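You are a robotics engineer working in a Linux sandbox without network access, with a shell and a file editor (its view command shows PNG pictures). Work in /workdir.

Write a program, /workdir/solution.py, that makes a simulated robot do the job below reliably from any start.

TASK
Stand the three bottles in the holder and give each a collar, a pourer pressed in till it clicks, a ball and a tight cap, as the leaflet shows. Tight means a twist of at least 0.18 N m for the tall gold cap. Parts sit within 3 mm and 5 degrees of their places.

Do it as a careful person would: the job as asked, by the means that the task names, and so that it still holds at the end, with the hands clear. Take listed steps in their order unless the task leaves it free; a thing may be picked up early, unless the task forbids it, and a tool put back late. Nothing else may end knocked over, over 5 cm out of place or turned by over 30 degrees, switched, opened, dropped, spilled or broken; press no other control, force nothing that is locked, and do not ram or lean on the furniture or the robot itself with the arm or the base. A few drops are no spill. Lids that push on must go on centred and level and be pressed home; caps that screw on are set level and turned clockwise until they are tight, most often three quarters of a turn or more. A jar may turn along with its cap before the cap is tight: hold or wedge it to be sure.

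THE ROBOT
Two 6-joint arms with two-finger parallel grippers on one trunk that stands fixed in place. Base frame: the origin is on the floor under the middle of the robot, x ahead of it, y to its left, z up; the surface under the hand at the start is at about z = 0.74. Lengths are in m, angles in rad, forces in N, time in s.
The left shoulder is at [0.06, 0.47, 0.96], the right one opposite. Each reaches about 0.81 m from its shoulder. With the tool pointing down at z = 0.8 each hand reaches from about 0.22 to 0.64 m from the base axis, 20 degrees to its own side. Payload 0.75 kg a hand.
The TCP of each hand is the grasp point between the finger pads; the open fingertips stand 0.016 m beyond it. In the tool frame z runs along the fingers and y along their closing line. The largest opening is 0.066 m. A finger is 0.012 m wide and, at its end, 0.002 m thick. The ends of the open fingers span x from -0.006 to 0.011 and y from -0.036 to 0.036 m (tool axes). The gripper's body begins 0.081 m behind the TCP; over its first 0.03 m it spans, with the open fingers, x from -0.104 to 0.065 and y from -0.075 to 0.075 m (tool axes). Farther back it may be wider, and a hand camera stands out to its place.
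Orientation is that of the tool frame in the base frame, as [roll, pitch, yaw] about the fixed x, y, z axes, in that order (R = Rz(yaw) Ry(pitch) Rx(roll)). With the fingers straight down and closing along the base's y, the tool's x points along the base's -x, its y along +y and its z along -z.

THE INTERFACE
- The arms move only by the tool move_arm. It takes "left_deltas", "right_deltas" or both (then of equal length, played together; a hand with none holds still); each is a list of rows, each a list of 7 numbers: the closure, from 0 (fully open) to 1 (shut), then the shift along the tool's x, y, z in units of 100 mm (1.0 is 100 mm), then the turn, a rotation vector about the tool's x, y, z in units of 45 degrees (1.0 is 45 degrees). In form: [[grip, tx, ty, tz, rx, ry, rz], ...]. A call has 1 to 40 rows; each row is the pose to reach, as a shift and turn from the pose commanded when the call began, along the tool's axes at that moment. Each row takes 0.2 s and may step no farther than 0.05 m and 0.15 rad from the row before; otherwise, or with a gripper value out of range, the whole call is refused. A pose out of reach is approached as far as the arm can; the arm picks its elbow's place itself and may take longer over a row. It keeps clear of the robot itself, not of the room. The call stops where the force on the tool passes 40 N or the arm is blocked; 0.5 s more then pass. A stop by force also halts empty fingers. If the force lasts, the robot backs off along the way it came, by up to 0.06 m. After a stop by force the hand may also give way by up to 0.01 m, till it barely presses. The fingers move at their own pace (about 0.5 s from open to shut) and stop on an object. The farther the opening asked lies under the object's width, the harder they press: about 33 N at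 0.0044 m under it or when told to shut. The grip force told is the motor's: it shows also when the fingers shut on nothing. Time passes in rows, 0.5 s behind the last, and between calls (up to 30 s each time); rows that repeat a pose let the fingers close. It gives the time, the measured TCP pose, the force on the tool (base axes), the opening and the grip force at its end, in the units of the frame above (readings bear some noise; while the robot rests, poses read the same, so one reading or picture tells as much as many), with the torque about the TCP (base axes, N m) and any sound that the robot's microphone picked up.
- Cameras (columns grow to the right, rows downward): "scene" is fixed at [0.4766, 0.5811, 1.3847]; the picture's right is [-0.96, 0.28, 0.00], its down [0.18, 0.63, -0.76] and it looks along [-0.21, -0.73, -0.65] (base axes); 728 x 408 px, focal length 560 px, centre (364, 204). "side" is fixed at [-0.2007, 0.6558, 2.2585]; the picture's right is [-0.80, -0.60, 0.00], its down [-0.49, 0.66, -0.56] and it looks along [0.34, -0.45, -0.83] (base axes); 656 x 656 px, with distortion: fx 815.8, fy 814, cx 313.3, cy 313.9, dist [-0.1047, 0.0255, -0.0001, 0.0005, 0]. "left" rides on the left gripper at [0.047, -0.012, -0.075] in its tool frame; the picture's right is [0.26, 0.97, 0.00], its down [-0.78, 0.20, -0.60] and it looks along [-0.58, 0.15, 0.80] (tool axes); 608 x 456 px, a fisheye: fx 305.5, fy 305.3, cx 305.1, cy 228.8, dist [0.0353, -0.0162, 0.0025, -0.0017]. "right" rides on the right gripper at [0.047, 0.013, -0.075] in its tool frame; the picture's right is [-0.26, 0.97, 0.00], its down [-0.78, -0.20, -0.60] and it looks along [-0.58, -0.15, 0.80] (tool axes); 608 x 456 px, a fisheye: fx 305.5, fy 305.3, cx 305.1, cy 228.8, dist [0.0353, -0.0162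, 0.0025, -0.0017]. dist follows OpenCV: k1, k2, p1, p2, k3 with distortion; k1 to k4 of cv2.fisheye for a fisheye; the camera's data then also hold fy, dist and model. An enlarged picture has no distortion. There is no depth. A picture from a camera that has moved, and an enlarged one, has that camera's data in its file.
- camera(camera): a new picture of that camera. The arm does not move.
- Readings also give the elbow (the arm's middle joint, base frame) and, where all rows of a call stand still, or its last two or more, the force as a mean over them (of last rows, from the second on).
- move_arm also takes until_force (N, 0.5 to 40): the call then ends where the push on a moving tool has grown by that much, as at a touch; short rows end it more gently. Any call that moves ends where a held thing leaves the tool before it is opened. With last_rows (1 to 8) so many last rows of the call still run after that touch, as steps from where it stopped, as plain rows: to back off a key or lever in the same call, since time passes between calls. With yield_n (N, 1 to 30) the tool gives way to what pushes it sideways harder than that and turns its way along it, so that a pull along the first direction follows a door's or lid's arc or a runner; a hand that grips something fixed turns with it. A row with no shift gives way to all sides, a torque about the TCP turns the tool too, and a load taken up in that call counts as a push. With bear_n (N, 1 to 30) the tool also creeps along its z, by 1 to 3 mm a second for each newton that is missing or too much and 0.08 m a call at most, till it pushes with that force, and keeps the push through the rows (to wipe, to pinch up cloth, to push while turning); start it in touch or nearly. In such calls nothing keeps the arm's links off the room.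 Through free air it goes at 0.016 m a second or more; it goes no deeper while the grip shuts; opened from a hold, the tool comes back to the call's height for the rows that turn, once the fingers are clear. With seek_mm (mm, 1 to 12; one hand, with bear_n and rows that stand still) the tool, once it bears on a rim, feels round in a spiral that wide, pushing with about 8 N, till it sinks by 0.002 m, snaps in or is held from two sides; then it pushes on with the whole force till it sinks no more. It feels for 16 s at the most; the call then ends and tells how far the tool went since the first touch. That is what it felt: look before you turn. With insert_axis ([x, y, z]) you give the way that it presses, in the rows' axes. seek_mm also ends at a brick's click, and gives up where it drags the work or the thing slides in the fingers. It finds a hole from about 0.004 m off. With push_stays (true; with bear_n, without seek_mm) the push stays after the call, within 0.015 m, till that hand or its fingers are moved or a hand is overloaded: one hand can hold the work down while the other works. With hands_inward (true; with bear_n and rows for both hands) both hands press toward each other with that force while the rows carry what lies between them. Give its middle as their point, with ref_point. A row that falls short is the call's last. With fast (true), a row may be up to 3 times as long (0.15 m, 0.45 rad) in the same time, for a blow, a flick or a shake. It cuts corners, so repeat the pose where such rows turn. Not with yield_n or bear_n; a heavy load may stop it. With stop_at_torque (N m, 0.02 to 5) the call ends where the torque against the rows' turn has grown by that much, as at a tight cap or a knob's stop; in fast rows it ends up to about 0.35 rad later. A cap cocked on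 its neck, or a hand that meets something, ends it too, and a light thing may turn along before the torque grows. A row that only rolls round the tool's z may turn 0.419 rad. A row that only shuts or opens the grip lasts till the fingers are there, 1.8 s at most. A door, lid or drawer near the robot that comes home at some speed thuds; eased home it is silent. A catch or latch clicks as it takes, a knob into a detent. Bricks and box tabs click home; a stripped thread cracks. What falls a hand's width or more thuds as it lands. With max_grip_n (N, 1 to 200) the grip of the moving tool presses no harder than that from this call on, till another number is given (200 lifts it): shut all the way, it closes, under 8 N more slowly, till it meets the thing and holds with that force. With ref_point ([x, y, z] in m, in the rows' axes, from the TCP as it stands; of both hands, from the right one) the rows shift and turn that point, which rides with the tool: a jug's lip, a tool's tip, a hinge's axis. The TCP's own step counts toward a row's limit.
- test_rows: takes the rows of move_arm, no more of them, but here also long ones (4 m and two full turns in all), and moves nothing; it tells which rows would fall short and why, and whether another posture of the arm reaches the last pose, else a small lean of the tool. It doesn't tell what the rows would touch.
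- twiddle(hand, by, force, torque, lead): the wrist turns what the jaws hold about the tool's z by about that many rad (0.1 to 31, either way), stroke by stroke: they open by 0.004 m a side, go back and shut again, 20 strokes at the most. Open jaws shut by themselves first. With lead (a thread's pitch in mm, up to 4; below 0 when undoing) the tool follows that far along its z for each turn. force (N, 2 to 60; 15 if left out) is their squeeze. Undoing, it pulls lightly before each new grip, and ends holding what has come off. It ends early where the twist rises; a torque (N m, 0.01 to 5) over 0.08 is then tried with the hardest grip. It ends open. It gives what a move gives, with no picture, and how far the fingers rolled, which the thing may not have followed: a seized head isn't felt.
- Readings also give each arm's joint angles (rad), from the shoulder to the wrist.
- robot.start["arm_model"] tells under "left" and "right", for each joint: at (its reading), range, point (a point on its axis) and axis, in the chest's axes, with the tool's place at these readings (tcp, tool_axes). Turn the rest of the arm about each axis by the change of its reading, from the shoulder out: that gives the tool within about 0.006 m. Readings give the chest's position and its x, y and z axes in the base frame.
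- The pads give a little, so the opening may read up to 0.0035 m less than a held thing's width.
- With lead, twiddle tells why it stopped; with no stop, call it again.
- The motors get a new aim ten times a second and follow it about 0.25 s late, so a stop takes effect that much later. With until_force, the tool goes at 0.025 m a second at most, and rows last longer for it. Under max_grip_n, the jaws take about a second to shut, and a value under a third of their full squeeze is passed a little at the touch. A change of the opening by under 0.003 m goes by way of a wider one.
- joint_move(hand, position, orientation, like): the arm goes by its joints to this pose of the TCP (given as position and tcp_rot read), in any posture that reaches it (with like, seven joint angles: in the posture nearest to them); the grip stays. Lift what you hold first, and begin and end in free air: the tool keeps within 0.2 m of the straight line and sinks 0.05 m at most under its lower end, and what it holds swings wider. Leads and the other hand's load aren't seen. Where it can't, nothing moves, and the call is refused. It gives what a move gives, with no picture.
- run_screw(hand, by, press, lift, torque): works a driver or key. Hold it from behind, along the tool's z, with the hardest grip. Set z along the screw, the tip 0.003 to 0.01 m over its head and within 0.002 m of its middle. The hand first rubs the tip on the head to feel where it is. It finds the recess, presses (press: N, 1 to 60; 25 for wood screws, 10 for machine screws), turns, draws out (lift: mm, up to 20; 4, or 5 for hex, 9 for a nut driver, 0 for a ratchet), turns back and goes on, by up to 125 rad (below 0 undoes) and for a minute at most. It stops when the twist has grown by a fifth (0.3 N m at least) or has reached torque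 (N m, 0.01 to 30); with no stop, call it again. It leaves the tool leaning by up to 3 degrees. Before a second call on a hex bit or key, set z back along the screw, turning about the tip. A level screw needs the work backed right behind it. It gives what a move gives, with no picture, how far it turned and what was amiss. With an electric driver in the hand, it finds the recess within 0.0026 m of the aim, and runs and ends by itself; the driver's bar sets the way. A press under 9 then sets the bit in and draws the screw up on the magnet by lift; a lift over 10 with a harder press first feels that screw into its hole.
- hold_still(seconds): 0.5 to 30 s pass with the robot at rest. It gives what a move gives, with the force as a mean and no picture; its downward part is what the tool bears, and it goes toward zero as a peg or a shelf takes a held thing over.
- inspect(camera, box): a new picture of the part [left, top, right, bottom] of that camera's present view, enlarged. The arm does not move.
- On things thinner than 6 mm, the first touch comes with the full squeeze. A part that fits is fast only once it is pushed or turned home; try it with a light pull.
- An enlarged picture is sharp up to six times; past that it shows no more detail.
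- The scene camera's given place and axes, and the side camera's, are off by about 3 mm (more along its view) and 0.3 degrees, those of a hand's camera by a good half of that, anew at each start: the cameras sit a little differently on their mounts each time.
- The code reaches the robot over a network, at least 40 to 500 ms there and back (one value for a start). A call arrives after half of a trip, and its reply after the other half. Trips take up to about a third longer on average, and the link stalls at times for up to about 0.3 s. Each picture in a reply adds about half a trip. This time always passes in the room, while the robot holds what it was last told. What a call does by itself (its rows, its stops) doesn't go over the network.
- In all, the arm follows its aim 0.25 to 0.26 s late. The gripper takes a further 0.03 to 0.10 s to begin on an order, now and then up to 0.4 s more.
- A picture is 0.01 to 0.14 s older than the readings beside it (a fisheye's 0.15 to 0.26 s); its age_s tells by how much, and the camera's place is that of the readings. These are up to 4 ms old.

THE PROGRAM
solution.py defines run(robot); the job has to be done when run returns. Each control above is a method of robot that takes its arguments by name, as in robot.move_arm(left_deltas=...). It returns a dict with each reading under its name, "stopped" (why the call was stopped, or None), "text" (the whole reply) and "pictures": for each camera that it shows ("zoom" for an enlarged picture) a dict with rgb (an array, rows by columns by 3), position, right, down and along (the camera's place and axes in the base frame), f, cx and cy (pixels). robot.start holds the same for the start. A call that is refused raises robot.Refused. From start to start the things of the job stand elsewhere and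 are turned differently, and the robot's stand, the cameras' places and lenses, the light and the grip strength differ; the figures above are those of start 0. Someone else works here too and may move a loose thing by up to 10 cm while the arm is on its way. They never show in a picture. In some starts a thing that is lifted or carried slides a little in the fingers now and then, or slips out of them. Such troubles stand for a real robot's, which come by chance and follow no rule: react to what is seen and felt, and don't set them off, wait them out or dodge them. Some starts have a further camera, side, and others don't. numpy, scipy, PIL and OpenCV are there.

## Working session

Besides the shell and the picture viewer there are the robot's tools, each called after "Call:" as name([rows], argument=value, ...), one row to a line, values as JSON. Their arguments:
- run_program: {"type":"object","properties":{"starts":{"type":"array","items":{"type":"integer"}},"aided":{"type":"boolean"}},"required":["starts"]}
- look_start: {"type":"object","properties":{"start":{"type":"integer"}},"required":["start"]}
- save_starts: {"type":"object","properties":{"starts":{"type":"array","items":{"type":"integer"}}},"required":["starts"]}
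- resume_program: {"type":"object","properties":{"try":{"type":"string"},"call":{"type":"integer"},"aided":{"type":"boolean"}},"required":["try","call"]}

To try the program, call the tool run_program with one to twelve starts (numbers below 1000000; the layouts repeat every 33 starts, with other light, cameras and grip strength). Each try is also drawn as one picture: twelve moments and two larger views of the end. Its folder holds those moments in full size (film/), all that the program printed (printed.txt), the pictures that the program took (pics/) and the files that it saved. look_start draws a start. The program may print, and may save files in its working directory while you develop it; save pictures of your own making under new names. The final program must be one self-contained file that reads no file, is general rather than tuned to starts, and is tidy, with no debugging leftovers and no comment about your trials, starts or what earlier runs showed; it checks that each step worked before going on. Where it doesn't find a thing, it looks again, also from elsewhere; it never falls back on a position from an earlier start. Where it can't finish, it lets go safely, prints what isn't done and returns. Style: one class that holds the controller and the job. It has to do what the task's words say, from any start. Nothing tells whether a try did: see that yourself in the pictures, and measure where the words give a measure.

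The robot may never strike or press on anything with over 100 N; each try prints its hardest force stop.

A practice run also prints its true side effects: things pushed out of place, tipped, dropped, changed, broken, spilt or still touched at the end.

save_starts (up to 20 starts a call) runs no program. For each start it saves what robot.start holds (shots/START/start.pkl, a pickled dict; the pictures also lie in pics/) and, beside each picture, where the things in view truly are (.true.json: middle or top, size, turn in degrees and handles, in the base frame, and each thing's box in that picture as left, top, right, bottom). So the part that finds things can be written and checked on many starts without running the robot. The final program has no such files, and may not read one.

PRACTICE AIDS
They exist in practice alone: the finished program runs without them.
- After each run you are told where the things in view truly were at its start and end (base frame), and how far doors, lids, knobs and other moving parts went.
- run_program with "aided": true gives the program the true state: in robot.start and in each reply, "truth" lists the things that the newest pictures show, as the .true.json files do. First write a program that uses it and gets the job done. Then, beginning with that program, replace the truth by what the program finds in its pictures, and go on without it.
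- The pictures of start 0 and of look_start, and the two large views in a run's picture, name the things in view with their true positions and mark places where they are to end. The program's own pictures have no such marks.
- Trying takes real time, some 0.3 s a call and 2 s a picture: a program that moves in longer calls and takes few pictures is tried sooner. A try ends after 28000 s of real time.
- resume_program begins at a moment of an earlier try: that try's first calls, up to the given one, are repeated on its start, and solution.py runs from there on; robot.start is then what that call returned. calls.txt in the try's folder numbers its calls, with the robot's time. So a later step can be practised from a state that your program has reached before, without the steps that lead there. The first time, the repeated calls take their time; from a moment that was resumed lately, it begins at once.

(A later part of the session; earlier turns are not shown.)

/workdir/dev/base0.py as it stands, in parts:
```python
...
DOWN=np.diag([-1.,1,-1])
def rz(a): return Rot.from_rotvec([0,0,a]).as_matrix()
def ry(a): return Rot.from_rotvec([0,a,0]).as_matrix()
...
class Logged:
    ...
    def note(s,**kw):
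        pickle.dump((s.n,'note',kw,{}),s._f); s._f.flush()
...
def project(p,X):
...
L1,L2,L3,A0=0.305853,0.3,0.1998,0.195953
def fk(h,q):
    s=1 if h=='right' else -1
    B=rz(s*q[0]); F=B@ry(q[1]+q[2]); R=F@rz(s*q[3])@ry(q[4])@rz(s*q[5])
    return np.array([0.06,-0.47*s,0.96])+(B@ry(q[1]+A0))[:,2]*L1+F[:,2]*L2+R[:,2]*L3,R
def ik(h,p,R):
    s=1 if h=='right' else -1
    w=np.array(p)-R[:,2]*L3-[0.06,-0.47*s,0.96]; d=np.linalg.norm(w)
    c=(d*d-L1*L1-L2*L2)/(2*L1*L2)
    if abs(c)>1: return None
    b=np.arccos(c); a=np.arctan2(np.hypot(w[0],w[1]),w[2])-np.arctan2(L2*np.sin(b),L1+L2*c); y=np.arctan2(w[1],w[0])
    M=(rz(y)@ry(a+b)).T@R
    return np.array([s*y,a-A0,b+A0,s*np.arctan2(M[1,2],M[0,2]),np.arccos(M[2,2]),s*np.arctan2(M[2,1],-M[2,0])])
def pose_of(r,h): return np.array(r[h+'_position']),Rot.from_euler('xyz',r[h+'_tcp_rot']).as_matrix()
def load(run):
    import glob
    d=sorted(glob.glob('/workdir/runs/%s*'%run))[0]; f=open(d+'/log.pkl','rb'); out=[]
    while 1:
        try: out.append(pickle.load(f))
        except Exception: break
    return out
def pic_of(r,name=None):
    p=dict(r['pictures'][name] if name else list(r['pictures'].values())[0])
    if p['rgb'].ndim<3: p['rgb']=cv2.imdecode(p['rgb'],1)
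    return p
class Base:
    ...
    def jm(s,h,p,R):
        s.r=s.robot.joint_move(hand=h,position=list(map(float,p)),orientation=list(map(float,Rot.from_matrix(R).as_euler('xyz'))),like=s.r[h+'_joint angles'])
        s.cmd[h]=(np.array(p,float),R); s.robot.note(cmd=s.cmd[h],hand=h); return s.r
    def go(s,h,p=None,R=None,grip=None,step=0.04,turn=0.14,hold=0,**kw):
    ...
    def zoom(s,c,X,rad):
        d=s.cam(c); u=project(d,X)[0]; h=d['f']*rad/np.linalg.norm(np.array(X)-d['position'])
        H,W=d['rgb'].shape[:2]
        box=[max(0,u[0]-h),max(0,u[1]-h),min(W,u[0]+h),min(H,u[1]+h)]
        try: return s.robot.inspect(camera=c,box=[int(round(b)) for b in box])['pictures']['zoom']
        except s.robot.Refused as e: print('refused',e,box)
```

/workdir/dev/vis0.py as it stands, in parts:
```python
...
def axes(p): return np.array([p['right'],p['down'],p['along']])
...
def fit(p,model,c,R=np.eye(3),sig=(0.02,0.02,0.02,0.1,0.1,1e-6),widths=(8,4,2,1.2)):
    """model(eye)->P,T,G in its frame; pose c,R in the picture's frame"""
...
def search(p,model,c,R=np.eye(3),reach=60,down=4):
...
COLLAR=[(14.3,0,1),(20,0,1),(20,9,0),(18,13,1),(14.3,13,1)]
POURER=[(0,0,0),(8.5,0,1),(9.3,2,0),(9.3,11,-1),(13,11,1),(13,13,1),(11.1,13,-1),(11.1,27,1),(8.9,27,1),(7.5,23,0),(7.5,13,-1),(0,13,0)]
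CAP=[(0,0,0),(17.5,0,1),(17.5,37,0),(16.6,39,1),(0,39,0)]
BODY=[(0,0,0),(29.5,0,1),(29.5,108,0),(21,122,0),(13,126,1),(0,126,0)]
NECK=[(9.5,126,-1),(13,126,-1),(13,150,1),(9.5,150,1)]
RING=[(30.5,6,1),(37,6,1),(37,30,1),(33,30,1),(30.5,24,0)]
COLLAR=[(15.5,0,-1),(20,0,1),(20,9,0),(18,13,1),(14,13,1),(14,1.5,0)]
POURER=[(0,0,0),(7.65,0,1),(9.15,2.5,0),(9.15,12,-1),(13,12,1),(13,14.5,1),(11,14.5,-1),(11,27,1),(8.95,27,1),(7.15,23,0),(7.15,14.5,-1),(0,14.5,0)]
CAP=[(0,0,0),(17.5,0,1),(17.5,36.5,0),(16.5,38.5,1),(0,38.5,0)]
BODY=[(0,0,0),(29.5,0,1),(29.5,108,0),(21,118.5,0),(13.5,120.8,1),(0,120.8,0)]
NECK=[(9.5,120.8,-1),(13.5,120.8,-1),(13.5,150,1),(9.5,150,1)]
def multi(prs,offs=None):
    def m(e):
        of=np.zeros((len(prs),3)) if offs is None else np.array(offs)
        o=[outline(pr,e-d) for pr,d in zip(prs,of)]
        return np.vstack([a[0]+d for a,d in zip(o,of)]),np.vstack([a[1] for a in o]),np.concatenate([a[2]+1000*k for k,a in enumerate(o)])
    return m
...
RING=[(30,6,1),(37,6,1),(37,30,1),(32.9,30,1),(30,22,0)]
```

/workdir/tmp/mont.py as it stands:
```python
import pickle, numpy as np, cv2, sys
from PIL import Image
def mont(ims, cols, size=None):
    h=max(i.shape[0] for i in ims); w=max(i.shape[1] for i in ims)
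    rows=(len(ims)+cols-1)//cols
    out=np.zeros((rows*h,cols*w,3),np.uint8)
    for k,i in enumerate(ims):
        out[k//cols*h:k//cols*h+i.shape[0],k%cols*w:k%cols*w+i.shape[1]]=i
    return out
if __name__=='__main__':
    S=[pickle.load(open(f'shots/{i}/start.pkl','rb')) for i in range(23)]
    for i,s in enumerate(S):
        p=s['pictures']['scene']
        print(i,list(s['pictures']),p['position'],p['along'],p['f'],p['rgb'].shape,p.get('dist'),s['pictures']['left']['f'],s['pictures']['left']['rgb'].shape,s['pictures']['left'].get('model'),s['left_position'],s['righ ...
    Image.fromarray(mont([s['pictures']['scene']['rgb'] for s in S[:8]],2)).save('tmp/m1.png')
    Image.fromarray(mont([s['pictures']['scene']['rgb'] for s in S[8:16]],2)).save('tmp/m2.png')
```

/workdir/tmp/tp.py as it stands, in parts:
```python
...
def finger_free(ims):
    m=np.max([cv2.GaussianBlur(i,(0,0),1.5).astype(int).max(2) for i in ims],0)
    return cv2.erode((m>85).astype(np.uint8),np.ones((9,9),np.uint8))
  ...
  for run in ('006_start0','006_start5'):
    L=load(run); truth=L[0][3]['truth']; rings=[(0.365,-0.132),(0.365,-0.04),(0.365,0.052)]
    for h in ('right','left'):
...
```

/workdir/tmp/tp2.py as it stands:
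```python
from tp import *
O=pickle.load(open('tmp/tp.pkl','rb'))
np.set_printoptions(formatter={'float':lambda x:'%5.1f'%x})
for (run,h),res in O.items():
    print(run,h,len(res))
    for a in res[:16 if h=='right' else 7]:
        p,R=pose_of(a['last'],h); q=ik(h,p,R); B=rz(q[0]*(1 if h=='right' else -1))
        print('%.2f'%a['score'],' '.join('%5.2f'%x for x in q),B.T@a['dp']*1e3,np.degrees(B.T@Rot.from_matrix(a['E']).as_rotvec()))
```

View /workdir/tmp/m1.png

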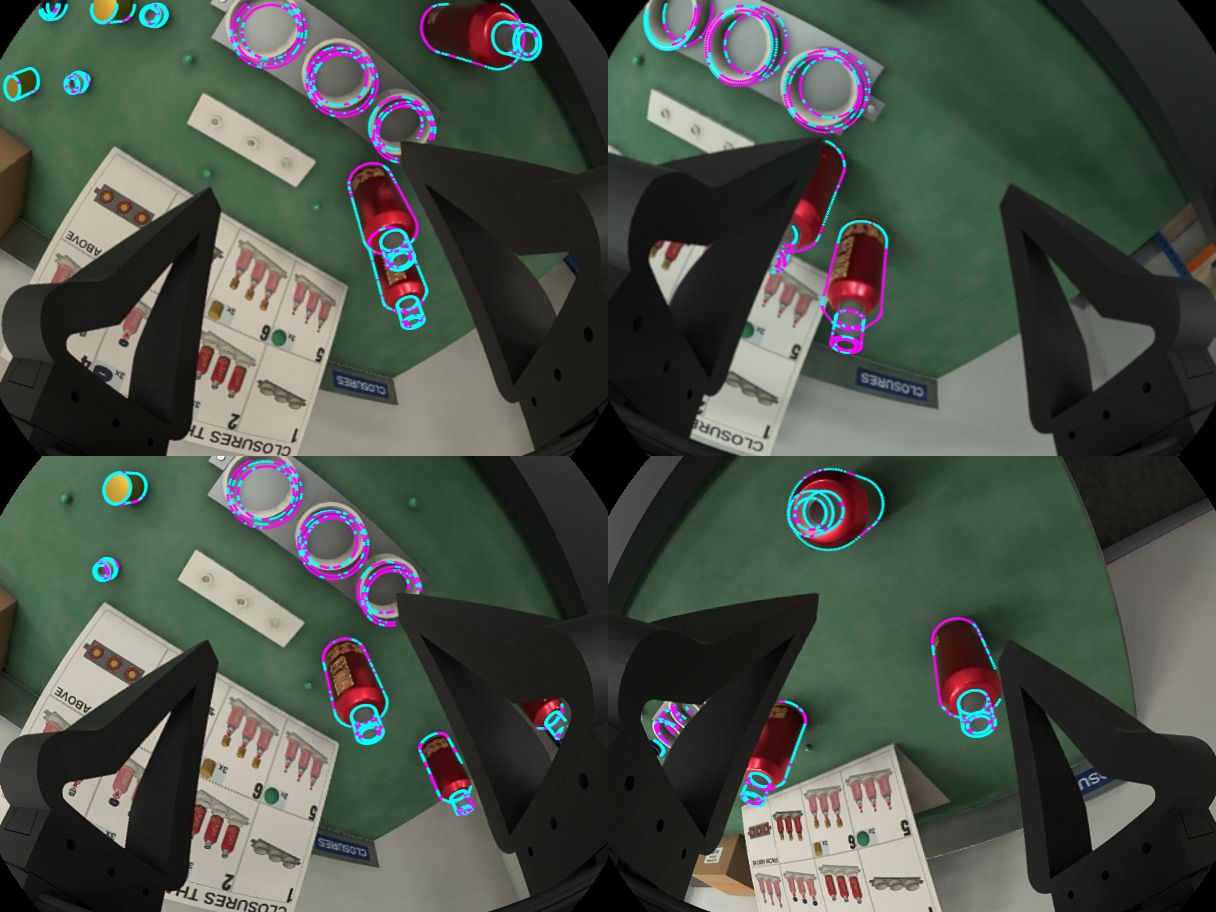

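```bash
cd /workdir; sed -i 's/rings=\[(0.365,-0.132),(0.365,-0.04),(0.365,0.052)\]/rings=[(0.36,-0.142),(0.36,-0.05),(0.36,0.042)]/' tmp/tp.py; export OMP_NUM_THREADS=1 OPENBLAS_NUM_THREADS=1; python tmp/tp.py; python tmp/tp2.py
```

```text
006_start0 right 38
0.71  0.90  0.44  1.21  0.01  1.55  0.90 [ -1.4   0.5   2.6] [  1.4   0.5  -2.4]
0.71  0.91  0.45  1.22  0.02  1.56  0.91 [ -1.4   0.5   2.5] [  1.3   0.6  -2.4]
0.72  0.90  0.45  1.22  0.01  1.55  0.90 [ -1.7   0.9   1.9] [  1.5   0.8  -2.4]
0.71  0.89  0.45  1.19  0.00  1.55  0.89 [ -2.1   1.2   1.7] [  1.3   0.7  -2.4]
0.70  0.88  0.45  1.18 -0.01  1.53  0.88 [ -2.5   1.4   1.5] [  1.4   0.5  -2.4]
0.68  0.87  0.44  1.15 -0.02  1.52  0.87 [ -2.9   1.3   1.7] [  1.4   0.4  -2.3]
0.69  0.88  0.44  1.16 -0.02  1.53  0.88 [ -2.4   1.1   2.5] [  1.4   0.3  -2.4]
0.71  0.89  0.44  1.18 -0.00  1.54  0.89 [ -1.9   0.8   2.5] [  1.4   0.5  -2.4]
0.64  1.08  0.15  1.62  0.00  1.39 -1.04 [ -1.8  -2.1   4.1] [  1.0   0.5  -3.6]
0.62  0.85  0.45  1.20 -0.00  1.51 -0.92 [ -6.2   6.0   4.3] [  0.8   0.2  -1.6]
0.68  0.40  0.14  1.99  0.00  1.01 -0.80 [ -0.4  -0.3   7.5] [  0.8   0.3  -2.9]
0.63  1.13  0.57  0.97 -0.09  1.38  0.38 [ -8.5  -4.6   2.8] [  2.0   0.5  -1.9]
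0.69  1.11  0.48  1.24  0.00  1.46 -0.39 [  1.6   0.5   3.7] [  0.8   0.1  -3.6]
0.64  0.87  0.56  0.90 -0.00  1.66 -0.04 [ -4.5   4.6   1.5] [  1.2   0.5  -1.4]
0.64  0.47 -0.11  2.05 -0.00  1.22 -1.13 [ -0.4  -0.7   3.0] [  0.9   0.6  -2.7]
0.73  0.64  0.08  1.69 -0.00  1.38 -0.04 [ -3.5  -0.8   1.8] [  1.1   0.4  -1.9]
006_start0 left 14
0.53  0.83  0.32  1.43 -0.00  1.41  1.29 [ -1.6  -1.1   5.2] [  3.5  -0.7  -1.1]
0.55  0.77  0.23  1.66  0.55  0.75 -0.92 [ -2.6  -9.3   0.4] [  3.2  -0.0  -0.7]
0.51  0.46  0.24  1.50  0.01  1.43 -1.19 [  1.7  -5.3   3.5] [  3.6  -1.2  -0.5]
0.56  0.92  0.15  1.67 -0.12  0.70  0.20 [  2.1  -6.5   5.0] [  2.4  -0.1  -1.3]
0.58  0.87  0.44  1.15  0.00  1.57 -1.48 [  2.5  -3.7   3.7] [  3.5  -1.2   0.5]
0.52  0.55 -0.03  1.80  0.00  1.41 -0.72 [  2.3  -2.1   4.1] [  4.1  -0.9  -1.2]
0.40  0.08 -0.14  2.03 -0.00  1.28 -0.98 [  1.7  -8.2  40.7] [  6.4   0.3  -1.6]
006_start5 right 37
0.71  0.90  0.44  1.20  0.01  1.55  0.89 [ -3.4  -2.6   5.7] [  4.1   1.1   1.3]
0.71  0.91  0.45  1.22  0.02  1.56  0.90 [ -3.8  -2.3   6.5] [  4.1   0.8   1.1]
0.70  0.90  0.45  1.21  0.01  1.56  0.90 [ -3.8  -2.0   6.3] [  4.1   0.9   1.2]
0.74  0.89  0.45  1.19  0.00  1.54  0.89 [ -3.4  -2.2   5.0] [  4.1   1.2   1.3]
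0.75  0.88  0.45  1.18 -0.01  1.53  0.88 [ -3.2  -2.5   5.0] [  4.0   1.2   1.3]
0.73  0.87  0.44  1.16 -0.03  1.51  0.87 [ -3.8  -1.6   4.7] [  3.7   1.1   1.4]
0.73  0.87  0.43  1.17 -0.02  1.52  0.88 [ -3.1  -3.0   5.2] [  3.9   1.0   1.4]
0.73  0.89  0.43  1.18 -0.00  1.53  0.89 [ -2.9  -2.6   5.4] [  4.0   1.1   1.3]
0.67  1.09  0.15  1.62 -0.00  1.38 -1.04 [ -6.7  -0.4   5.4] [  3.7   0.4   0.8]
0.62  0.85  0.45  1.19 -0.00  1.52 -0.93 [ -5.4  -0.6   5.6] [  3.6   0.7   1.3]
0.67  0.40  0.15  1.97 -0.00  1.02 -0.80 [ -1.5  -0.3   3.9] [  3.2   1.1  -0.4]
0.64  1.13  0.56  0.99 -0.09  1.38  0.37 [ -6.1  -3.8   5.5] [  3.5   1.3   1.4]
0.65  1.11  0.47  1.25  0.00  1.46 -0.39 [ -5.1  -2.3   5.9] [  3.9   0.8   0.9]
0.62  0.87  0.56  0.89  0.00  1.67 -0.03 [ -4.4  -2.7   6.7] [  3.8   1.0   2.0]
0.64  0.47 -0.11  2.04  0.00  1.22 -1.12 [ -2.4   1.1   3.8] [  3.6   0.9   0.2]
0.75  0.64  0.08  1.69 -0.00  1.38 -0.03 [ -1.3   0.6   4.7] [  3.7   1.3   0.7]
006_start5 left 15
0.52  0.83  0.32  1.42  0.00  1.41  1.29 [ -2.9   3.5   1.3] [  0.7   1.5  -1.2]
0.72  0.77  0.23  1.67  0.55  0.75 -0.92 [ -1.2   0.5  -3.1] [  1.2   1.1  -1.4]
0.67  0.46  0.23  1.50  0.01  1.43 -1.19 [  0.6   0.2   1.1] [  0.9   1.4  -0.8]
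0.71  0.92  0.15  1.69 -0.12  0.69  0.20 [ -0.5   3.1  -2.3] [  1.4   1.9  -0.6]
0.71  0.87  0.44  1.15  0.00  1.56 -1.48 [ -0.2   2.7   0.1] [  1.1   1.3  -0.6]
0.66  0.54 -0.04  1.81 -0.00  1.40 -0.72 [  0.3   1.9   1.5] [  1.0   1.5  -0.9]
0.62  0.07 -0.14  2.02  0.00  1.29 -0.98 [  0.2  -1.7   1.3] [  0.8   1.2  -1.1]
```

```bash
cd /workdir; cat > tmp/ba.py <<'E'
from tp import *
from scipy.optimize import least_squares
def RV(v): return Rot.from_rotvec(v).as_matrix()
# x: 0-5 offsets, 6-8 sag, 9-14 camera, 15-20 base, 21-23 lengths, 24-29 backlash, 30-35 gain
def true_cam(h,q,x,mount,sg):
    s=1 if h=='right' else -1; q=q.copy(); q0=q.copy()
    p,R=fk(h,q); rad=rz(s*q[0])[:,0]
    a=np.sin(q[1]+A0)*L1; b=np.sin(q[1]+q[2])*L2; c=R[:,2]@rad*0.1
    q+=x[:6]+x[24:30]*sg+x[30:36]*(q0-[0.7,0.3,1.5,0,1.2,0]); q[1]+=x[6]*(a*1.4+b*0.8+c*.5); q[2]+=x[7]*(b*.8+c*.5); q[4]+=x[8]*c*4
    p,R=fk(h,q); B=rz(s*q[0]); p=p+(B@ry(q[1]+A0))[:,2]*x[21]+(B@ry(q[1]+q[2]))[:,2]*x[22]+R[:,2]*x[23]
    S=np.array([0.06,-0.47*s,0.96]); E=RV(x[18:21]); p=S+x[15:18]+E@(p-S); R=E@R
    return p+R@(mount[0]+x[9:12]),mount[1]@RV(x[12:15]).T@R.T,p,R
def with_pose(p,c,A): return dict(p,position=c,right=A[0],down=A[1],along=A[2])
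SIG=np.r_[[.05]*6,[.05]*3,[.002]*3,[.003]*3,[.003]*3,[.01]*3,[.002]*3,[.005]*6,[.02]*6]
def solve(h,V,mount,obs,X0,use,x=None):
    sig=np.full(36,1e-7); sig[use]=SIG[use]
    def res(z,full=False):
        x=np.zeros(36); x[use]=z[:len(use)]*SIG[use]; X=X0+np.c_[z[len(use):].reshape(-1,2)*ls[:,None],np.zeros(len(X0))]; out=[]
        for v,o in zip(V,obs):
            if not o: continue
            c,A,_,_=true_cam(h,v['q'],x,mount,v['sg']); ids=[a[0] for a in o]
            out.append((project(with_pose(v['p'],c,A),X[ids])-[a[1] for a in o]))
        if full: return x,X,out
        return np.r_[np.vstack(out).ravel()/0.5,z]
    ls=np.r_[[0.0003]*(len(X0)-3),[0.003]*3]
    r=least_squares(res,np.zeros(len(use)+2*len(X0)),loss='soft_l1',max_nfev=12); return res(r.x,True)
if __name__=='__main__':
  O=pickle.load(open('tmp/tp.pkl','rb')); keep={}
  for (run,h),rs in O.items():
    if run!=sys.argv[1]: continue
    L=load(run); P={n:r for n,name,kw,r in L if name=='camera'}; st=L[0][3]
    p,R=pose_of(st,h); c=st['pictures'][h]; mount=(R.T@(c['position']-p),axes(c)@R)
    K={'small red bottle':([BODY,NECK],.1),'neck collar':([COLLAR],.01),'pourer':([POURER],.02),'tall gold cap':([CAP],.03)}
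    T=[(*K[t['name']],t['centre'][:2]) for t in st['truth'] if t['name'] in K]+[([RING],.025,(0.36,y)) for y in(-0.142,-0.05,0.042)]
    X0=np.array([[*t[2],0.74+t[1]] for t in T]); V=[]
    for a in rs:
        p=pic_of(P[a['n']]); R=axes(p).T@mount[1]; U,_,W=np.linalg.svd(R); R=U@W; tp=p['position']-R@mount[0]; q=ik(h,tp,R)
        e=ik(h,*a['cmd'])-q
        V.append(dict(p=p,q=q,sg=np.clip((e-[0,-.02,-.008,0,0,0])/[.003,.015,.008,.003,.005,.003],-1,1),pose=(tp+a['dp']+a['E']@(p['position']-tp),axes(p)@a['E'].T),last=a['last']))
    free=finger_free([v['p']['rgb'] for v in V])
    for it in range(2):
        obs=[]
        for v in V:
            p=with_pose(v['p'],*v['pose']); p['free']=free; o=[]
            for i,t in enumerate(T):
                u=project(p,X0[i])[0]
                if (abs(u-[304,228])>[280,210]).any(): continue
                c0=np.r_[t[2],.74]; M=multi(t[0])(p['position']-c0); f=fit(p,lambda e:M,c0,sig=(.01,.01,.0003,1e-6,1e-6,1e-6),widths=(2,1.2))
                if f['ok'].mean()>0.9 and f['score']>0.6: o.append((i,project(p,f['c']+[0,0,t[1]])[0]))
            obs.append(o)
        x,X,out=solve(h,V,mount,obs,X0,list(range(15)))
        for v in V: v['pose']=true_cam(h,v['q'],x,mount,v['sg'])[:2]
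    for v in V: v['p']={k:w for k,w in v['p'].items() if k not in('rgb','soft')}
    keep[h]=(V,mount,obs,X0)
    print(run,h,sum(map(len,obs)))
    for name,use in(('off+cam',[*range(6),*range(9,15)]),('+sag',[*range(15)]),('+base',[*range(21)]),('+len',[*range(15),21,22,23]),('+lash',[*range(15),*range(24,30)]),('+gain',[*range(15),*range(30,36)])):
        x,X,out=solve(h,V,mount,obs,X0,use); r=np.linalg.norm(np.vstack(out),axis=1)
        print(name,'median %.2f p90 %.2f'%(np.median(r),np.percentile(r,90)),np.round(x[use]*1e3,1))
    print(X[-3:,:2].ravel())
  pickle.dump(keep,open('tmp/ba_%s.pkl'%sys.argv[1],'wb'))
E
export OMP_NUM_THREADS=1 OPENBLAS_NUM_THREADS=1; python tmp/ba.py 006_start0 > tmp/a.txt & python tmp/ba.py 006_start5; wait; cat tmp/a.txt
```

```text
006_start5 right 227
off+cam median 0.40 p90 0.87 [-26.   -5.   -5.9  59.4  26.4 -45.    0.2  -0.2  -1.2  -1.2   0.4  -0.1]
+sag median 0.67 p90 1.39 [-26.9  -3.4 -10.5  59.2  32.  -48.3   4.6  -6.5  -8.3   0.1  -0.3  -0.1  -1.1   0.   -0.1]
+base median 0.43 p90 1.00 [-20.5  -4.4  -5.6  59.8  28.4 -44.6   1.7  -5.9  -3.4   0.1   0.1  -0.2  -0.4   0.2  -0.2   2.3  -2.1   0.3   1.8   0.9  -0.8]
+len median 0.67 p90 1.37 [-26.9  -3.1 -10.6  59.3  31.9 -48.3   3.7  -6.1  -8.9   0.1  -0.3  -0.2  -1.    0.   -0.1  -0.3   0.   -0.2]
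+lash median 0.59 p90 1.32 [-26.8  -3.6 -11.3  59.5  32.5 -48.2   4.4  -4.   -7.2   0.   -0.3  -0.   -1.2   0.1  -0.1  -0.7   0.3  -0.1  -0.2  -0.1  -1.2]
+gain median 0.65 p90 1.26 [-26.6  -3.   -7.5  59.2  29.7 -48.2  -1.7  -3.2  -3.9  -0.   -0.3  -0.2  -1.1   0.   -0.1  -0.1   1.5  -1.5  -0.4  -0.8  -1.4]
[ 0.3602 -0.1419  0.3605 -0.05    0.3607  0.0417]
006_start5 left 76
off+cam median 0.60 p90 1.41 [ -0.4  18.2 -13.8 -13.   25.5 -11.8  -0.6   0.3  -3.7  -3.7   0.1   0. ]
+sag median 0.49 p90 1.23 [ -0.3  31.1  -0.2 -13.4  25.2 -11.8 -19.6 -67.3   4.9  -0.3   0.1  -5.2  -4.1  -1.9   0. ]
+base median 0.35 p90 0.66 [  4.4   5.6  13.1 -11.8  21.1  -8.3   0.3 -19.6   1.9   0.4   0.9  -1.3  -1.3  -0.4  -0.1   5.7  -2.9   1.3  -0.   -9.2  -0.2]
+len median 0.48 p90 1.01 [  0.2  30.7  -0.  -13.5  23.4 -11.  -11.8 -58.6   7.7  -0.2  -0.1  -1.9  -4.4  -1.8   0.    4.2  -0.6  -1.9]
+lash median 0.44 p90 1.20 [ -0.6  29.   -1.  -13.7  31.1  -9.4  -9.2 -85.7   6.   -0.   -0.2  -4.7  -4.1  -1.7   0.1   0.7   1.6   1.7  -1.1  -1.2  -3.3]
+gain median 0.37 p90 0.88 [  3.2  22.4 -23.3 -15.1  25.9 -10.4   5.8  13.    9.    0.2   1.1  -4.7  -1.7  -2.   -0.1 -13.8  -1.    7.3   1.1   8.8  -4.4]
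[ 0.3599 -0.1423  0.3595 -0.0503  0.3596  0.0415]
006_start0 right 168
off+cam median 1.12 p90 3.04 [ -3.6   9.  -10.9  16.8  11.4  36.    0.9  -4.1  -7.1 -14.4   4.5   0.3]
+sag median 1.07 p90 3.03 [ -3.6   0.4 -19.5  16.7   2.1  35.6   9.2  86.6  10.9   1.   -3.5  -7.4 -11.6   3.8   0.3]
+base median 1.01 p90 2.96 [  1.4   4.3 -18.9  16.4  -3.5  37.8   3.8 100.4  52.1   1.2  -3.2  -1.1 -11.3   3.3   0.3   2.2  -1.9   9.7   0.4   4.6   0.1]
+len median 1.06 p90 2.93 [ -3.9   3.5 -19.3  16.9   5.8  35.4   7.3  58.6  18.7   1.   -3.1  -2.7 -10.4   3.9   0.3   0.9  -1.3  -2.7]
+lash median 0.93 p90 2.88 [ -2.8  -2.6 -15.4  15.9   3.2  36.5   8.7  73.6  -6.5   0.6  -3.7  -6.4 -12.7   4.4   0.3  -1.6  -0.4  -0.8  -0.6  -1.5  -3. ]
+gain median 1.07 p90 3.00 [ -3.2 -15.4 -26.5  16.5  11.9  35.1  39.1  91.7   8.5   0.8  -3.6  -4.6 -11.4   4.1   0.4   1.8  -6.7   1.2  16.   -6.8   0.4]
[ 0.3601 -0.1418  0.3603 -0.049   0.3599  0.0442]
006_start0 left 43
off+cam median 1.34 p90 2.91 [ 24.7   3.6  -4.5 -54.7  -4.7  18.3  -0.3   1.2  -6.3  -2.2   2.   -0.2]
+sag median 1.17 p90 2.78 [ 23.9   7.6   8.8 -53.4 -20.4  19.3 -40.3   9.1  40.   -0.4   0.5  -0.5  -0.2   0.2  -0.1]
+base median 1.04 p90 2.63 [ 21.6 -11.3  21.8 -51.6 -19.4  21.1 -35.8  22.1  30.7  -0.    1.   -0.1   1.6   1.3  -0.2   0.7  -4.7   0.9   7.   -6.   -0.8]
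+len median 1.08 p90 2.62 [ 23.4  10.    9.4 -53.2 -19.9  19.7 -44.6  18.5  35.5  -0.8   0.7  -0.4   0.2   0.7  -0.1   2.5  -0.3  -0.4]
+lash median 0.69 p90 1.50 [ 26.9  -1.2   4.9 -58.6 -14.4  25.3 -21.5  16.   28.9  -1.5   0.7  -0.8  -0.5  -0.2  -0.1  -0.8   2.2  -0.3  -1.1  -5.4  -5.5]
+gain median 0.59 p90 2.17 [ 28.5  -4.5   1.4 -55.8 -24.3  15.7 -14.   32.9 102.7  -2.7   1.1  -0.2   1.    2.7  -0.1 -21.1 -10.4   5.7  -7.2  24.9 -14.1]
[ 0.3603 -0.1424  0.3598 -0.0507  0.3602  0.0417]
```

```bash
cd /workdir; cat dev/base0.py - > solution.py <<'E'
def path(b,h,qs):
    p0,R0=b.cmd[h]; rows=[]
    for q in qs:
        p,R=fk(h,q); rows.append([0.]+list(map(float,R0.T@(p-p0)*10))+list(map(float,Rot.from_matrix(R0.T@R).as_rotvec()/(np.pi/4))))
    b.r=b.robot.move_arm(**{h+'_deltas':rows}); b.cmd[h]=(p,R); b.robot.note(cmd=b.cmd[h],hand=h)
def run(robot):
    b=Base(robot); h='right'; rng=np.random.default_rng(0)
    b.jm('left',[0.3,0.47,1.08],DOWN); b.jm(h,[0.3,-0.2,1.0],DOWN)
    X=np.array([0.238,0.017,0.87]); P=X+[0,0,0.065]; az=np.arctan2(X[1]+0.47,X[0]-0.06); R=rz(az)@DOWN
    b.go(h,P+[0,0,0.03],R); b.go(h,P,hold=2); q0=ik(h,P,R)
    def look(kind,X=X,rad=0.04): b.robot.note(kind=kind,X=[*X[:2],0.74]); b.zoom(h,X,rad)
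    for k in [1,2,3,2,1,0,-1,-2,-3,-4,-5,-6,-4,-2,-1,0]:
        path(b,h,[q0+k*np.array([0.004,0.007,-0.008,-0.008,0.006,0.006])]*3); look('loop')
    up=ik(h,P+[0,0,0.03],R)-q0+[0.015,0,0,0.015,0,0.015]
    for k in range(6):
        path(b,h,[q0+up*t for t in(1,1,1,.7,.45,.25,.1,0,0)]); look('repeat')
    for k in range(6):
        b.robot.note(kind='dither'); a=np.array([.01,.0,.015,.015,.02,.015])
        path(b,h,[q0+up*rng.normal(size=6)*[1,0,.5,1,.5,1]]*3+[q0+a*t for t in(1,-.9,.8,-.7,.6,-.5,.4,-.3,.2,-.1,0)]); look('dither')
    for yaw,tilt in((-2,0),(-1,0),(1,0),(2,0),(0,0),(0,0.4),(0.6,0.4),(-0.6,0.4),(0,0)):
        b.go(h,P+[0,0,0.012],rz(az+yaw)@ry(np.pi-tilt),hold=3); look('turn')
    b.go(h,[0.28,-0.05,0.96])
    for X in ([0.36,-0.142,0.765],):
      for z in (0.82,0.95):
        for yaw in(-1.5,0,1.5):
            b.go(h,[X[0],X[1],z],rz(0.83+yaw)@DOWN,hold=3); look('ring',np.array(X),0.05)
    for kind,X in (('pourer',[0.257,-0.144,0.76]),('cap',[0.565,-0.413,0.77]),('cap',[0.263,-0.347,0.77])):
        b.go(h,[X[0],X[1],0.86],rz(0.5)@DOWN)
        for yaw in(-1,1):
            b.go(h,[X[0],X[1],0.82],rz(0.5+yaw)@DOWN,hold=3); look(kind,np.array(X),0.035)
E
```

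```text
(no output)
```

Call:
run_program(starts=[0,33], aided=true)

```text
start 0: the program ran to its end; ended at 150 s after 106 calls; force stops 0; side effects: none; picture: runs/008_start0/film.png
truly, at the start (base frame, m): small red bottle middle [0.509, 0.172, 0.815], turned -25.0 degrees; neck collar middle [0.317, -0.258, 0.746], turned -42.0 degrees; valve ball middle [0.437, -0.194, 0.746], turned -162.0 degrees; small red bottle middle [0.238, 0.017, 0.815], turned -108.0 degrees; neck collar middle [0.39, -0.504, 0.746], turned -143.0 degrees; valve ball middle [0.515, 0.039, 0.746], turned 129.0 degrees; small red bottle middle [0.447, 0.079, 0.815], turned 71.0 degrees; neck collar middle [0.45, -0.406, 0.746], turned 27.0 degrees; valve ball middle [0.553, -0.107, 0.746], turned -100.0 degrees; pourer middle [0.257, -0.144, 0.753], turned 143.0 degrees; tall gold cap middle [0.565, -0.413, 0.759], turned 127.0 degrees; pourer middle [0.525, -0.317, 0.753], turned -3.0 degrees; tall gold cap middle [0.42, -0.304, 0.759], turned -87.0 degrees; pourer middle [0.409, -0.252, 0.753], turned -12.0 degrees; tall gold cap middle [0.263, -0.347, 0.759], turned 118.0 degrees; ball rest middle [0.485, -0.08, 0.744], turned -90.0 degrees
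truly, at the end (base frame, m): small red bottle middle [0.509, 0.172, 0.815], turned -25.0 degrees; neck collar middle [0.317, -0.258, 0.746], turned -42.0 degrees; valve ball middle [0.437, -0.194, 0.746], turned -162.0 degrees; small red bottle middle [0.238, 0.017, 0.815], turned -108.0 degrees; neck collar middle [0.39, -0.504, 0.746], turned -143.0 degrees; valve ball middle [0.515, 0.039, 0.746], turned 129.0 degrees; small red bottle middle [0.447, 0.079, 0.815], turned 71.0 degrees; neck collar middle [0.45, -0.406, 0.746], turned 27.0 degrees; valve ball middle [0.553, -0.107, 0.746], turned -100.0 degrees; pourer middle [0.257, -0.144, 0.753], turned 143.0 degrees; tall gold cap middle [0.565, -0.413, 0.759], turned 127.0 degrees; pourer middle [0.525, -0.317, 0.753], turned -3.0 degrees; tall gold cap middle [0.42, -0.304, 0.759], turned -87.0 degrees; pourer middle [0.409, -0.252, 0.753], turned -12.0 degrees; tall gold cap middle [0.263, -0.347, 0.759], turned 118.0 degrees; ball rest middle [0.485, -0.08, 0.744], turned -90.0 degrees

start 33: the program ran to its end; ended at 146 s after 106 calls; force stops 0; side effects: none; picture: runs/008_start33/film.png
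truly, at the start (base frame, m): small red bottle middle [0.509, 0.172, 0.815], turned -25.0 degrees; neck collar middle [0.317, -0.258, 0.746], turned -42.0 degrees; valve ball middle [0.437, -0.194, 0.746], turned -162.0 degrees; small red bottle middle [0.238, 0.017, 0.815], turned -108.0 degrees; neck collar middle [0.39, -0.504, 0.746], turned -143.0 degrees; small red bottle middle [0.447, 0.079, 0.815], turned 71.0 degrees; neck collar middle [0.45, -0.406, 0.746], turned 27.0 degrees; pourer middle [0.257, -0.144, 0.753], turned 143.0 degrees; tall gold cap middle [0.565, -0.413, 0.759], turned 127.0 degrees; pourer middle [0.525, -0.317, 0.753], turned -3.0 degrees; tall gold cap middle [0.42, -0.304, 0.759], turned -87.0 degrees; pourer middle [0.409, -0.252, 0.753], turned -12.0 degrees; tall gold cap middle [0.263, -0.347, 0.759], turned 118.0 degrees; ball rest middle [0.485, -0.08, 0.744], turned -90.0 degrees; leaflet middle [0.697, -0.035, 0.873], turned -94.0 degrees
truly, at the end (base frame, m): small red bottle middle [0.509, 0.172, 0.815], turned -25.0 degrees; neck collar middle [0.317, -0.258, 0.746], turned -42.0 degrees; valve ball middle [0.437, -0.194, 0.746], turned -162.0 degrees; small red bottle middle [0.238, 0.017, 0.815], turned -108.0 degrees; neck collar middle [0.39, -0.504, 0.746], turned -143.0 degrees; valve ball middle [0.515, 0.039, 0.746], turned 129.0 degrees; small red bottle middle [0.447, 0.079, 0.815], turned 71.0 degrees; neck collar middle [0.45, -0.406, 0.746], turned 27.0 degrees; pourer middle [0.257, -0.144, 0.753], turned 143.0 degrees; tall gold cap middle [0.565, -0.413, 0.759], turned 127.0 degrees; pourer middle [0.525, -0.317, 0.753], turned -3.0 degrees; tall gold cap middle [0.42, -0.304, 0.759], turned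 -87.0 degrees; pourer middle [0.409, -0.252, 0.753], turned -12.0 degrees; tall gold cap middle [0.263, -0.347, 0.759], turned 118.0 degrees; ball rest middle [0.485, -0.08, 0.744], turned -90.0 degrees
```

```bash
cd /workdir; cat > tmp/c8.py <<'E'
from ba import *
np.set_printoptions(formatter={'float':lambda x:'%5.1f'%x})
run=sys.argv[1]; h='right'
L=load(run); st=L[0][3]; V=[]; Ms=[]
for n,name,kw,r in L:
    if 'time' in r: last=r
    if name=='note' and 'cmd' in kw: cmd=kw['cmd']
    if name=='note' and 'X' in kw: kind,X=kw['kind'],np.array(kw['X'])
    if name=='inspect':
        p=pic_of(r); m=multi({'ring':[RING],'pourer':[POURER],'cap':[CAP]}.get(kind,[BODY,NECK]))
        c=search(p,m,X,reach=100); top=np.array([0,0,.12 if kind not in('ring','pourer','cap') else .03])
        f=max((fit(p,m,c+top-RV(e)@top,RV(e),widths=(12,8,4,2,1.2,1)) for e in np.array([[0,0,0],[1,0,0],[-1,0,0],[0,1,0],[0,-1,0]])*.04),key=lambda f:f['score'])
        tp,R=pose_of(last,h); Ms.append(np.r_[R.T@(p['position']-tp),(axes(p)@R).ravel()])
        V.append(dict(kind=kind,X=X,c=f['c'],ax=f['R'][:,2],H=f['H'],score=f['score'],p={k:w for k,w in p.items() if k not in('rgb','soft')},last=last,cmd=cmd))
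Ms=np.array(Ms); print('mount sd',Ms.std(0)*1e3); m=Ms.mean(0); U,_,W=np.linalg.svd(m[3:].reshape(3,3)); mount=(m[:3],U@W); print(list(mount[0].round(5)),mount[1].round(4).tolist())
for v in V:
    p=v['p']; U,_,W=np.linalg.svd(axes(p).T@mount[1]); R=U@W; v['R']=R; v['tp']=p['position']-R@mount[0]; v['q']=ik(h,v['tp'],R); v['qj']=np.delete(v['last']['right_joint angles'],2)
    B=rz(v['q'][0]); top=v['c']+v['ax']*0.13-v['X']-[0,0,.13]
    if len(sys.argv)>2 or v['kind'] in('repeat','dither'): print('%6s %.2f'%(v['kind'],v['score']),'tcp',B.T@(v['tp']-V[0]['tp'])*1e3 if v['kind'] in('loop','repeat','dither') else '','e',(ik(h,*v['cmd'])-v['q'])*1e3,'top',B.T@(top if v['kind'] in('loop','repeat','dither','turn') else v['c']-v['X'])*1e3,'ax',(B.T@v['ax'])[:2]*1e3)
pickle.dump((V,mount),open('tmp/c8_%s.pkl'%run,'wb'))
E
export OMP_NUM_THREADS=1 OPENBLAS_NUM_THREADS=1; python tmp/c8.py 008_start33 > tmp/a.txt & python tmp/c8.py 008_start0 1; wait; cat tmp/a.txt
```

```text
mount sd [  0.2   0.2   0.2   0.6   0.2   0.9   0.6   0.8   0.8   0.8   0.7   0.6]
[np.float64(0.04723), np.float64(0.01229), np.float64(-0.07448)] [[-0.2575, 0.9663, 0.0014], [-0.7757, -0.2058, -0.5966], [-0.5762, -0.1547, 0.8026]]
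  loop 0.66 tcp [  0.0   0.0   0.0] e [  6.1  -2.9  -3.6  -3.8   1.3   6.3] top [  2.5  -1.9  -3.7] ax [ -7.5  19.2]
  loop 0.65 tcp [ -1.0   1.0  -4.9] e [  3.8  -7.2  -8.6  -0.2   0.5   3.7] top [  2.6  -1.8  -3.5] ax [ -7.3  18.3]
  loop 0.66 tcp [ -0.9   2.0  -6.6] e [  3.1  -6.2 -11.7  -1.4   2.1   5.0] top [  2.6  -1.9  -3.4] ax [ -7.0  18.2]
  loop 0.66 tcp [ -0.8   2.1  -6.7] e [ -1.0 -13.7  -3.3   6.7  -3.9  -1.0] top [  2.6  -1.9  -3.5] ax [ -7.0  18.2]
  loop 0.67 tcp [ -0.2   3.2  -7.6] e [ -2.2 -20.5   1.5   1.6  -3.1  -1.4] top [  2.6  -1.5  -3.5] ax [ -7.7  18.3]
  loop 0.67 tcp [ -1.0   1.6  -8.8] e [  0.2 -26.8   4.3   1.2  -6.6  -1.3] top [  2.3  -1.9  -3.3] ax [ -7.7  18.5]
  loop 0.65 tcp [ -2.1   1.2 -12.1] e [  0.2 -33.3   0.2   0.6  -3.4  -2.7] top [  2.3  -1.8  -3.5] ax [ -8.2  18.8]
  loop 0.66 tcp [ -2.2   1.2 -12.2] e [ -3.7 -40.2   7.5   8.5  -9.3  -8.7] top [  2.4  -1.8  -3.6] ax [ -8.3  18.8]
  loop 0.66 tcp [ -4.4   1.8 -17.1] e [ -4.6 -45.0  -4.7   5.5  -1.7  -1.0] top [  2.4  -1.4  -3.6] ax [ -9.7  17.7]
  loop 0.67 tcp [ -4.4   1.3 -16.5] e [ -3.5 -51.2   3.4   2.5  -8.1   0.0] top [  2.5  -1.9  -3.5] ax [ -9.6  18.1]
  loop 0.66 tcp [ -5.3   0.6 -12.8] e [ -5.0 -44.4  -0.2   7.3  -6.8  -2.5] top [  2.5  -1.7  -3.4] ax [ -9.5  18.2]
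  loop 0.66 tcp [ -5.3  -0.3 -12.8] e [ -3.3 -50.4   6.0   4.9 -11.4  -1.5] top [  2.4  -1.4  -3.6] ax [-10.3  18.2]
  loop 0.65 tcp [ -5.5  -0.7 -12.3] e [  0.9 -36.2  -8.6   1.0  -1.7   4.5] top [  2.5  -1.4  -3.5] ax [-10.0  18.0]
  loop 0.65 tcp [ -4.5  -0.9  -8.7] e [  4.0 -21.1 -14.1  -1.0   2.1   1.1] top [  2.3  -1.5  -3.6] ax [ -9.4  18.8]
  loop 0.66 tcp [ -3.4  -0.6  -5.8] e [  5.1 -14.6 -11.1  -3.1  -0.0   3.7] top [  2.5  -1.6  -3.2] ax [ -8.8  18.7]
  loop 0.64 tcp [ -2.6   0.1  -3.3] e [  4.1  -8.2  -9.7  -1.4  -1.0   1.8] top [  2.5  -1.7  -3.6] ax [ -8.1  19.0]
repeat 0.67 tcp [ -0.0   4.2   0.0] e [ -3.2  -9.1   3.3  -3.1  -3.7  -5.3] top [  2.9  -1.9  -3.6] ax [ -8.1  18.7]
repeat 0.66 tcp [ -0.7   2.9   1.2] e [ -0.5  -8.7   6.3  -3.7 -10.4  -2.4] top [  2.6  -2.1  -3.4] ax [ -7.8  18.8]
repeat 0.67 tcp [ -1.2   3.3  -1.7] e [ -0.7  -9.2  -2.5  -5.2  -2.4  -2.6] top [  2.8  -2.1  -3.7] ax [ -8.6  18.8]
repeat 0.66 tcp [ -1.6   3.8  -1.7] e [ -3.3 -10.4  -0.5  -0.7  -6.9  -5.1] top [  2.9  -1.9  -3.8] ax [ -8.0  19.2]
repeat 0.67 tcp [ -0.7   4.3   0.2] e [ -3.9  -8.9   3.4  -1.9  -7.3  -4.3] top [  2.5  -2.1  -3.5] ax [ -8.1  18.8]
repeat 0.67 tcp [  0.5   3.5   0.5] e [ -2.7 -10.5   7.1  -1.1  -5.6  -2.9] top [  2.7  -2.2  -3.5] ax [ -7.6  19.4]
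dither 0.66 tcp [ -0.9   1.4  -4.1] e [  0.9 -14.2  -1.7   0.2  -1.1   1.2] top [  2.6  -1.9  -3.3] ax [ -8.2  18.6]
dither 0.65 tcp [ -1.8   1.2  -5.9] e [  0.8 -15.6  -5.4   1.5  -1.1  -1.5] top [  2.7  -1.8  -3.6] ax [ -8.0  19.0]
dither 0.66 tcp [ -2.6   1.5  -5.7] e [  0.3 -15.5  -5.0   1.1  -5.6  -0.5] top [  2.7  -1.8  -3.4] ax [ -8.2  17.9]
dither 0.66 tcp [ -2.0   0.9  -6.2] e [  1.8 -15.4  -7.0   0.3  -0.4   0.1] top [  2.4  -1.8  -3.4] ax [ -7.9  18.7]
dither 0.65 tcp [ -2.6   1.4  -7.5] e [  0.2 -16.6  -9.3   1.9   0.1  -0.3] top [  2.6  -1.6  -3.6] ax [ -8.0  18.3]
dither 0.65 tcp [ -1.6   0.9  -5.2] e [  1.2 -16.4  -1.6   2.2  -4.3  -2.5] top [  2.5  -1.7  -3.5] ax [ -7.6  19.2]
  turn 0.72 tcp  e [  0.4 -22.2  -6.9  -0.2  -1.5   5.5] top [  1.0  -3.7  -3.6] ax [ -4.1  22.5]
  turn 0.66 tcp  e [  0.5 -22.0  -4.6  -1.0  -2.7  -7.7] top [  2.4  -3.2  -3.3] ax [ -6.6  21.2]
  turn 0.65 tcp  e [  0.6 -21.9  -5.4  -1.3  -1.3  -4.1] top [  1.4  -0.7  -3.6] ax [ -5.4  15.7]
  turn 0.64 tcp  e [  1.2 -22.2  -4.1   0.2  -3.5  -0.4] top [  0.0  -1.5  -3.3] ax [ -0.6  16.0]
  turn 0.66 tcp  e [  0.2 -21.5  -1.1   1.9  -5.4   3.2] top [  2.5  -1.8  -3.3] ax [ -7.9  18.4]
  turn 0.69 tcp  e [ -0.3 -45.0   1.7  -0.6  -6.2   1.8] top [  2.0  -1.5  -2.6] ax [ -7.2  32.1]
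  turn 0.68 tcp  e [ -0.5  -3.2 -15.3   0.6   6.0  -0.5] top [  1.7  -1.7  -3.5] ax [-14.1  28.2]
  turn 0.68 tcp  e [  3.7  -2.1 -16.1  -2.1   5.2  -0.2] top [  1.9  -2.8  -1.9] ax [  2.8  31.6]
  turn 0.66 tcp  e [ -2.7  -0.0 -21.4   1.0  10.1  -3.6] top [  2.7  -2.2  -3.3] ax [ -8.0  19.3]
  ring 0.68 tcp  e [ -3.2   4.7 -12.6  -1.1   4.2   8.5] top [  1.2  -3.5  -1.6] ax [ -7.3  24.4]
  ring 0.67 tcp  e [ -1.2  -5.1  -7.8   2.6  -0.5  -9.9] top [  1.9  -1.1  -1.3] ax [-10.7  14.7]
  ring 0.67 tcp  e [ -1.0  -8.3  -6.0  -2.2  -1.2   2.0] top [ -0.1  -0.3  -1.5] ax [ -5.6  13.0]
  ring 0.72 tcp  e [ -1.7 -43.4  -9.1   2.6  -1.6  -1.4] top [  2.8  -6.0  -1.8] ax [-13.6  24.7]
  ring 0.68 tcp  e [ -1.7 -39.1  -5.7  -0.3  -4.0  -2.2] top [  3.7  -3.4  -1.6] ax [-13.5  17.7]
  ring 0.72 tcp  e [  0.2 -37.5  -5.8   0.1  -3.7  -5.6] top [  0.9  -2.7  -2.1] ax [ -2.2  10.1]
pourer 0.78 tcp  e [  2.7  -2.0   1.6   1.4  -3.1   0.1] top [  1.3  -3.6  -1.3] ax [ -5.2  19.3]
pourer 0.83 tcp  e [  1.8  -5.7  -3.0  -0.5  -2.9  -7.7] top [  1.4  -0.9  -1.6] ax [ -5.3  13.6]
   cap 0.76 tcp  e [ -1.2  -6.3  -1.3   2.5   3.0   1.4] top [  2.2  -1.6  -1.0] ax [-10.4  18.6]
   cap 0.74 tcp  e [  0.5  -7.7  -5.7  -1.0  -0.8  -6.2] top [  0.3   0.2  -0.9] ax [ -5.5  13.0]
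   cap 0.82 tcp  e [ -2.7   0.8  -5.1   2.9   9.0  -1.4] top [  1.0  -2.0  -0.9] ax [ -8.3  16.2]
   cap 0.67 tcp  e [ -1.0  -1.7  -4.6  -4.7   0.1  -0.9] top [  0.1   0.5  -0.9] ax [ -7.0   9.5]
mount sd [  0.2   0.2   0.2   0.6   0.2   0.7   0.4   0.7   0.5   0.6   0.6   0.4]
[np.float64(0.047), np.float64(0.01252), np.float64(-0.07441)] [[-0.2558, 0.9667, 0.0004], [-0.7756, -0.205, -0.597], [-0.577, -0.153, 0.8023]]
repeat 0.69 tcp [ -0.2   2.3   1.3] e [ -0.9  -8.2  -2.9  -3.9  -2.8  -1.4] top [  1.9  -1.3  -4.3] ax [ -3.5  16.8]
repeat 0.68 tcp [  0.2   2.2   2.5] e [ -1.8 -10.0   4.3  -1.0  -8.8  -2.2] top [  2.4  -1.4  -3.9] ax [ -4.0  17.0]
repeat 0.69 tcp [ -0.9   3.2   0.6] e [ -3.6  -9.0  -3.7  -1.1  -5.0  -4.3] top [  2.3  -1.3  -3.9] ax [ -4.7  16.8]
repeat 0.69 tcp [  0.1   3.1   0.6] e [ -3.6  -9.6  -2.6  -0.9  -1.4  -3.4] top [  2.3  -1.4  -3.8] ax [ -4.5  16.9]
repeat 0.69 tcp [  1.0   1.8   3.6] e [ -0.0  -9.7   7.5  -3.8  -8.8  -0.8] top [  2.2  -1.6  -3.9] ax [ -3.9  16.5]
repeat 0.70 tcp [  0.9   3.6   3.0] e [ -3.6  -9.5   5.3  -3.4  -6.7  -3.9] top [  2.3  -1.3  -3.9] ax [ -4.4  17.0]
dither 0.69 tcp [  0.7   0.3  -0.5] e [  1.1 -13.7   0.8   0.8  -1.4   0.2] top [  2.1  -1.6  -4.3] ax [ -3.5  16.7]
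dither 0.69 tcp [  0.4   1.0  -1.0] e [ -0.0 -13.9  -0.5   0.2  -1.8  -0.9] top [  2.2  -1.6  -4.1] ax [ -4.4  16.8]
dither 0.69 tcp [  0.6   0.6  -1.1] e [  0.5 -15.5   2.0   1.2  -3.1  -2.0] top [  2.1  -1.6  -4.4] ax [ -3.6  16.4]
dither 0.68 tcp [ -0.7   0.6  -3.0] e [  1.3 -15.7  -4.1  -1.2  -2.4  -1.6] top [  2.1  -1.4  -3.9] ax [ -4.6  16.3]
dither 0.68 tcp [ -0.9   1.2  -4.1] e [  0.3 -16.2  -7.1  -1.7   0.5  -2.7] top [  2.1  -0.9  -3.6] ax [ -4.5  14.8]
dither 0.68 tcp [ -1.0   0.8  -4.4] e [  1.1 -17.0  -6.6  -1.5  -0.9  -2.2] top [  2.2  -1.3  -4.0] ax [ -4.4  16.1]
```

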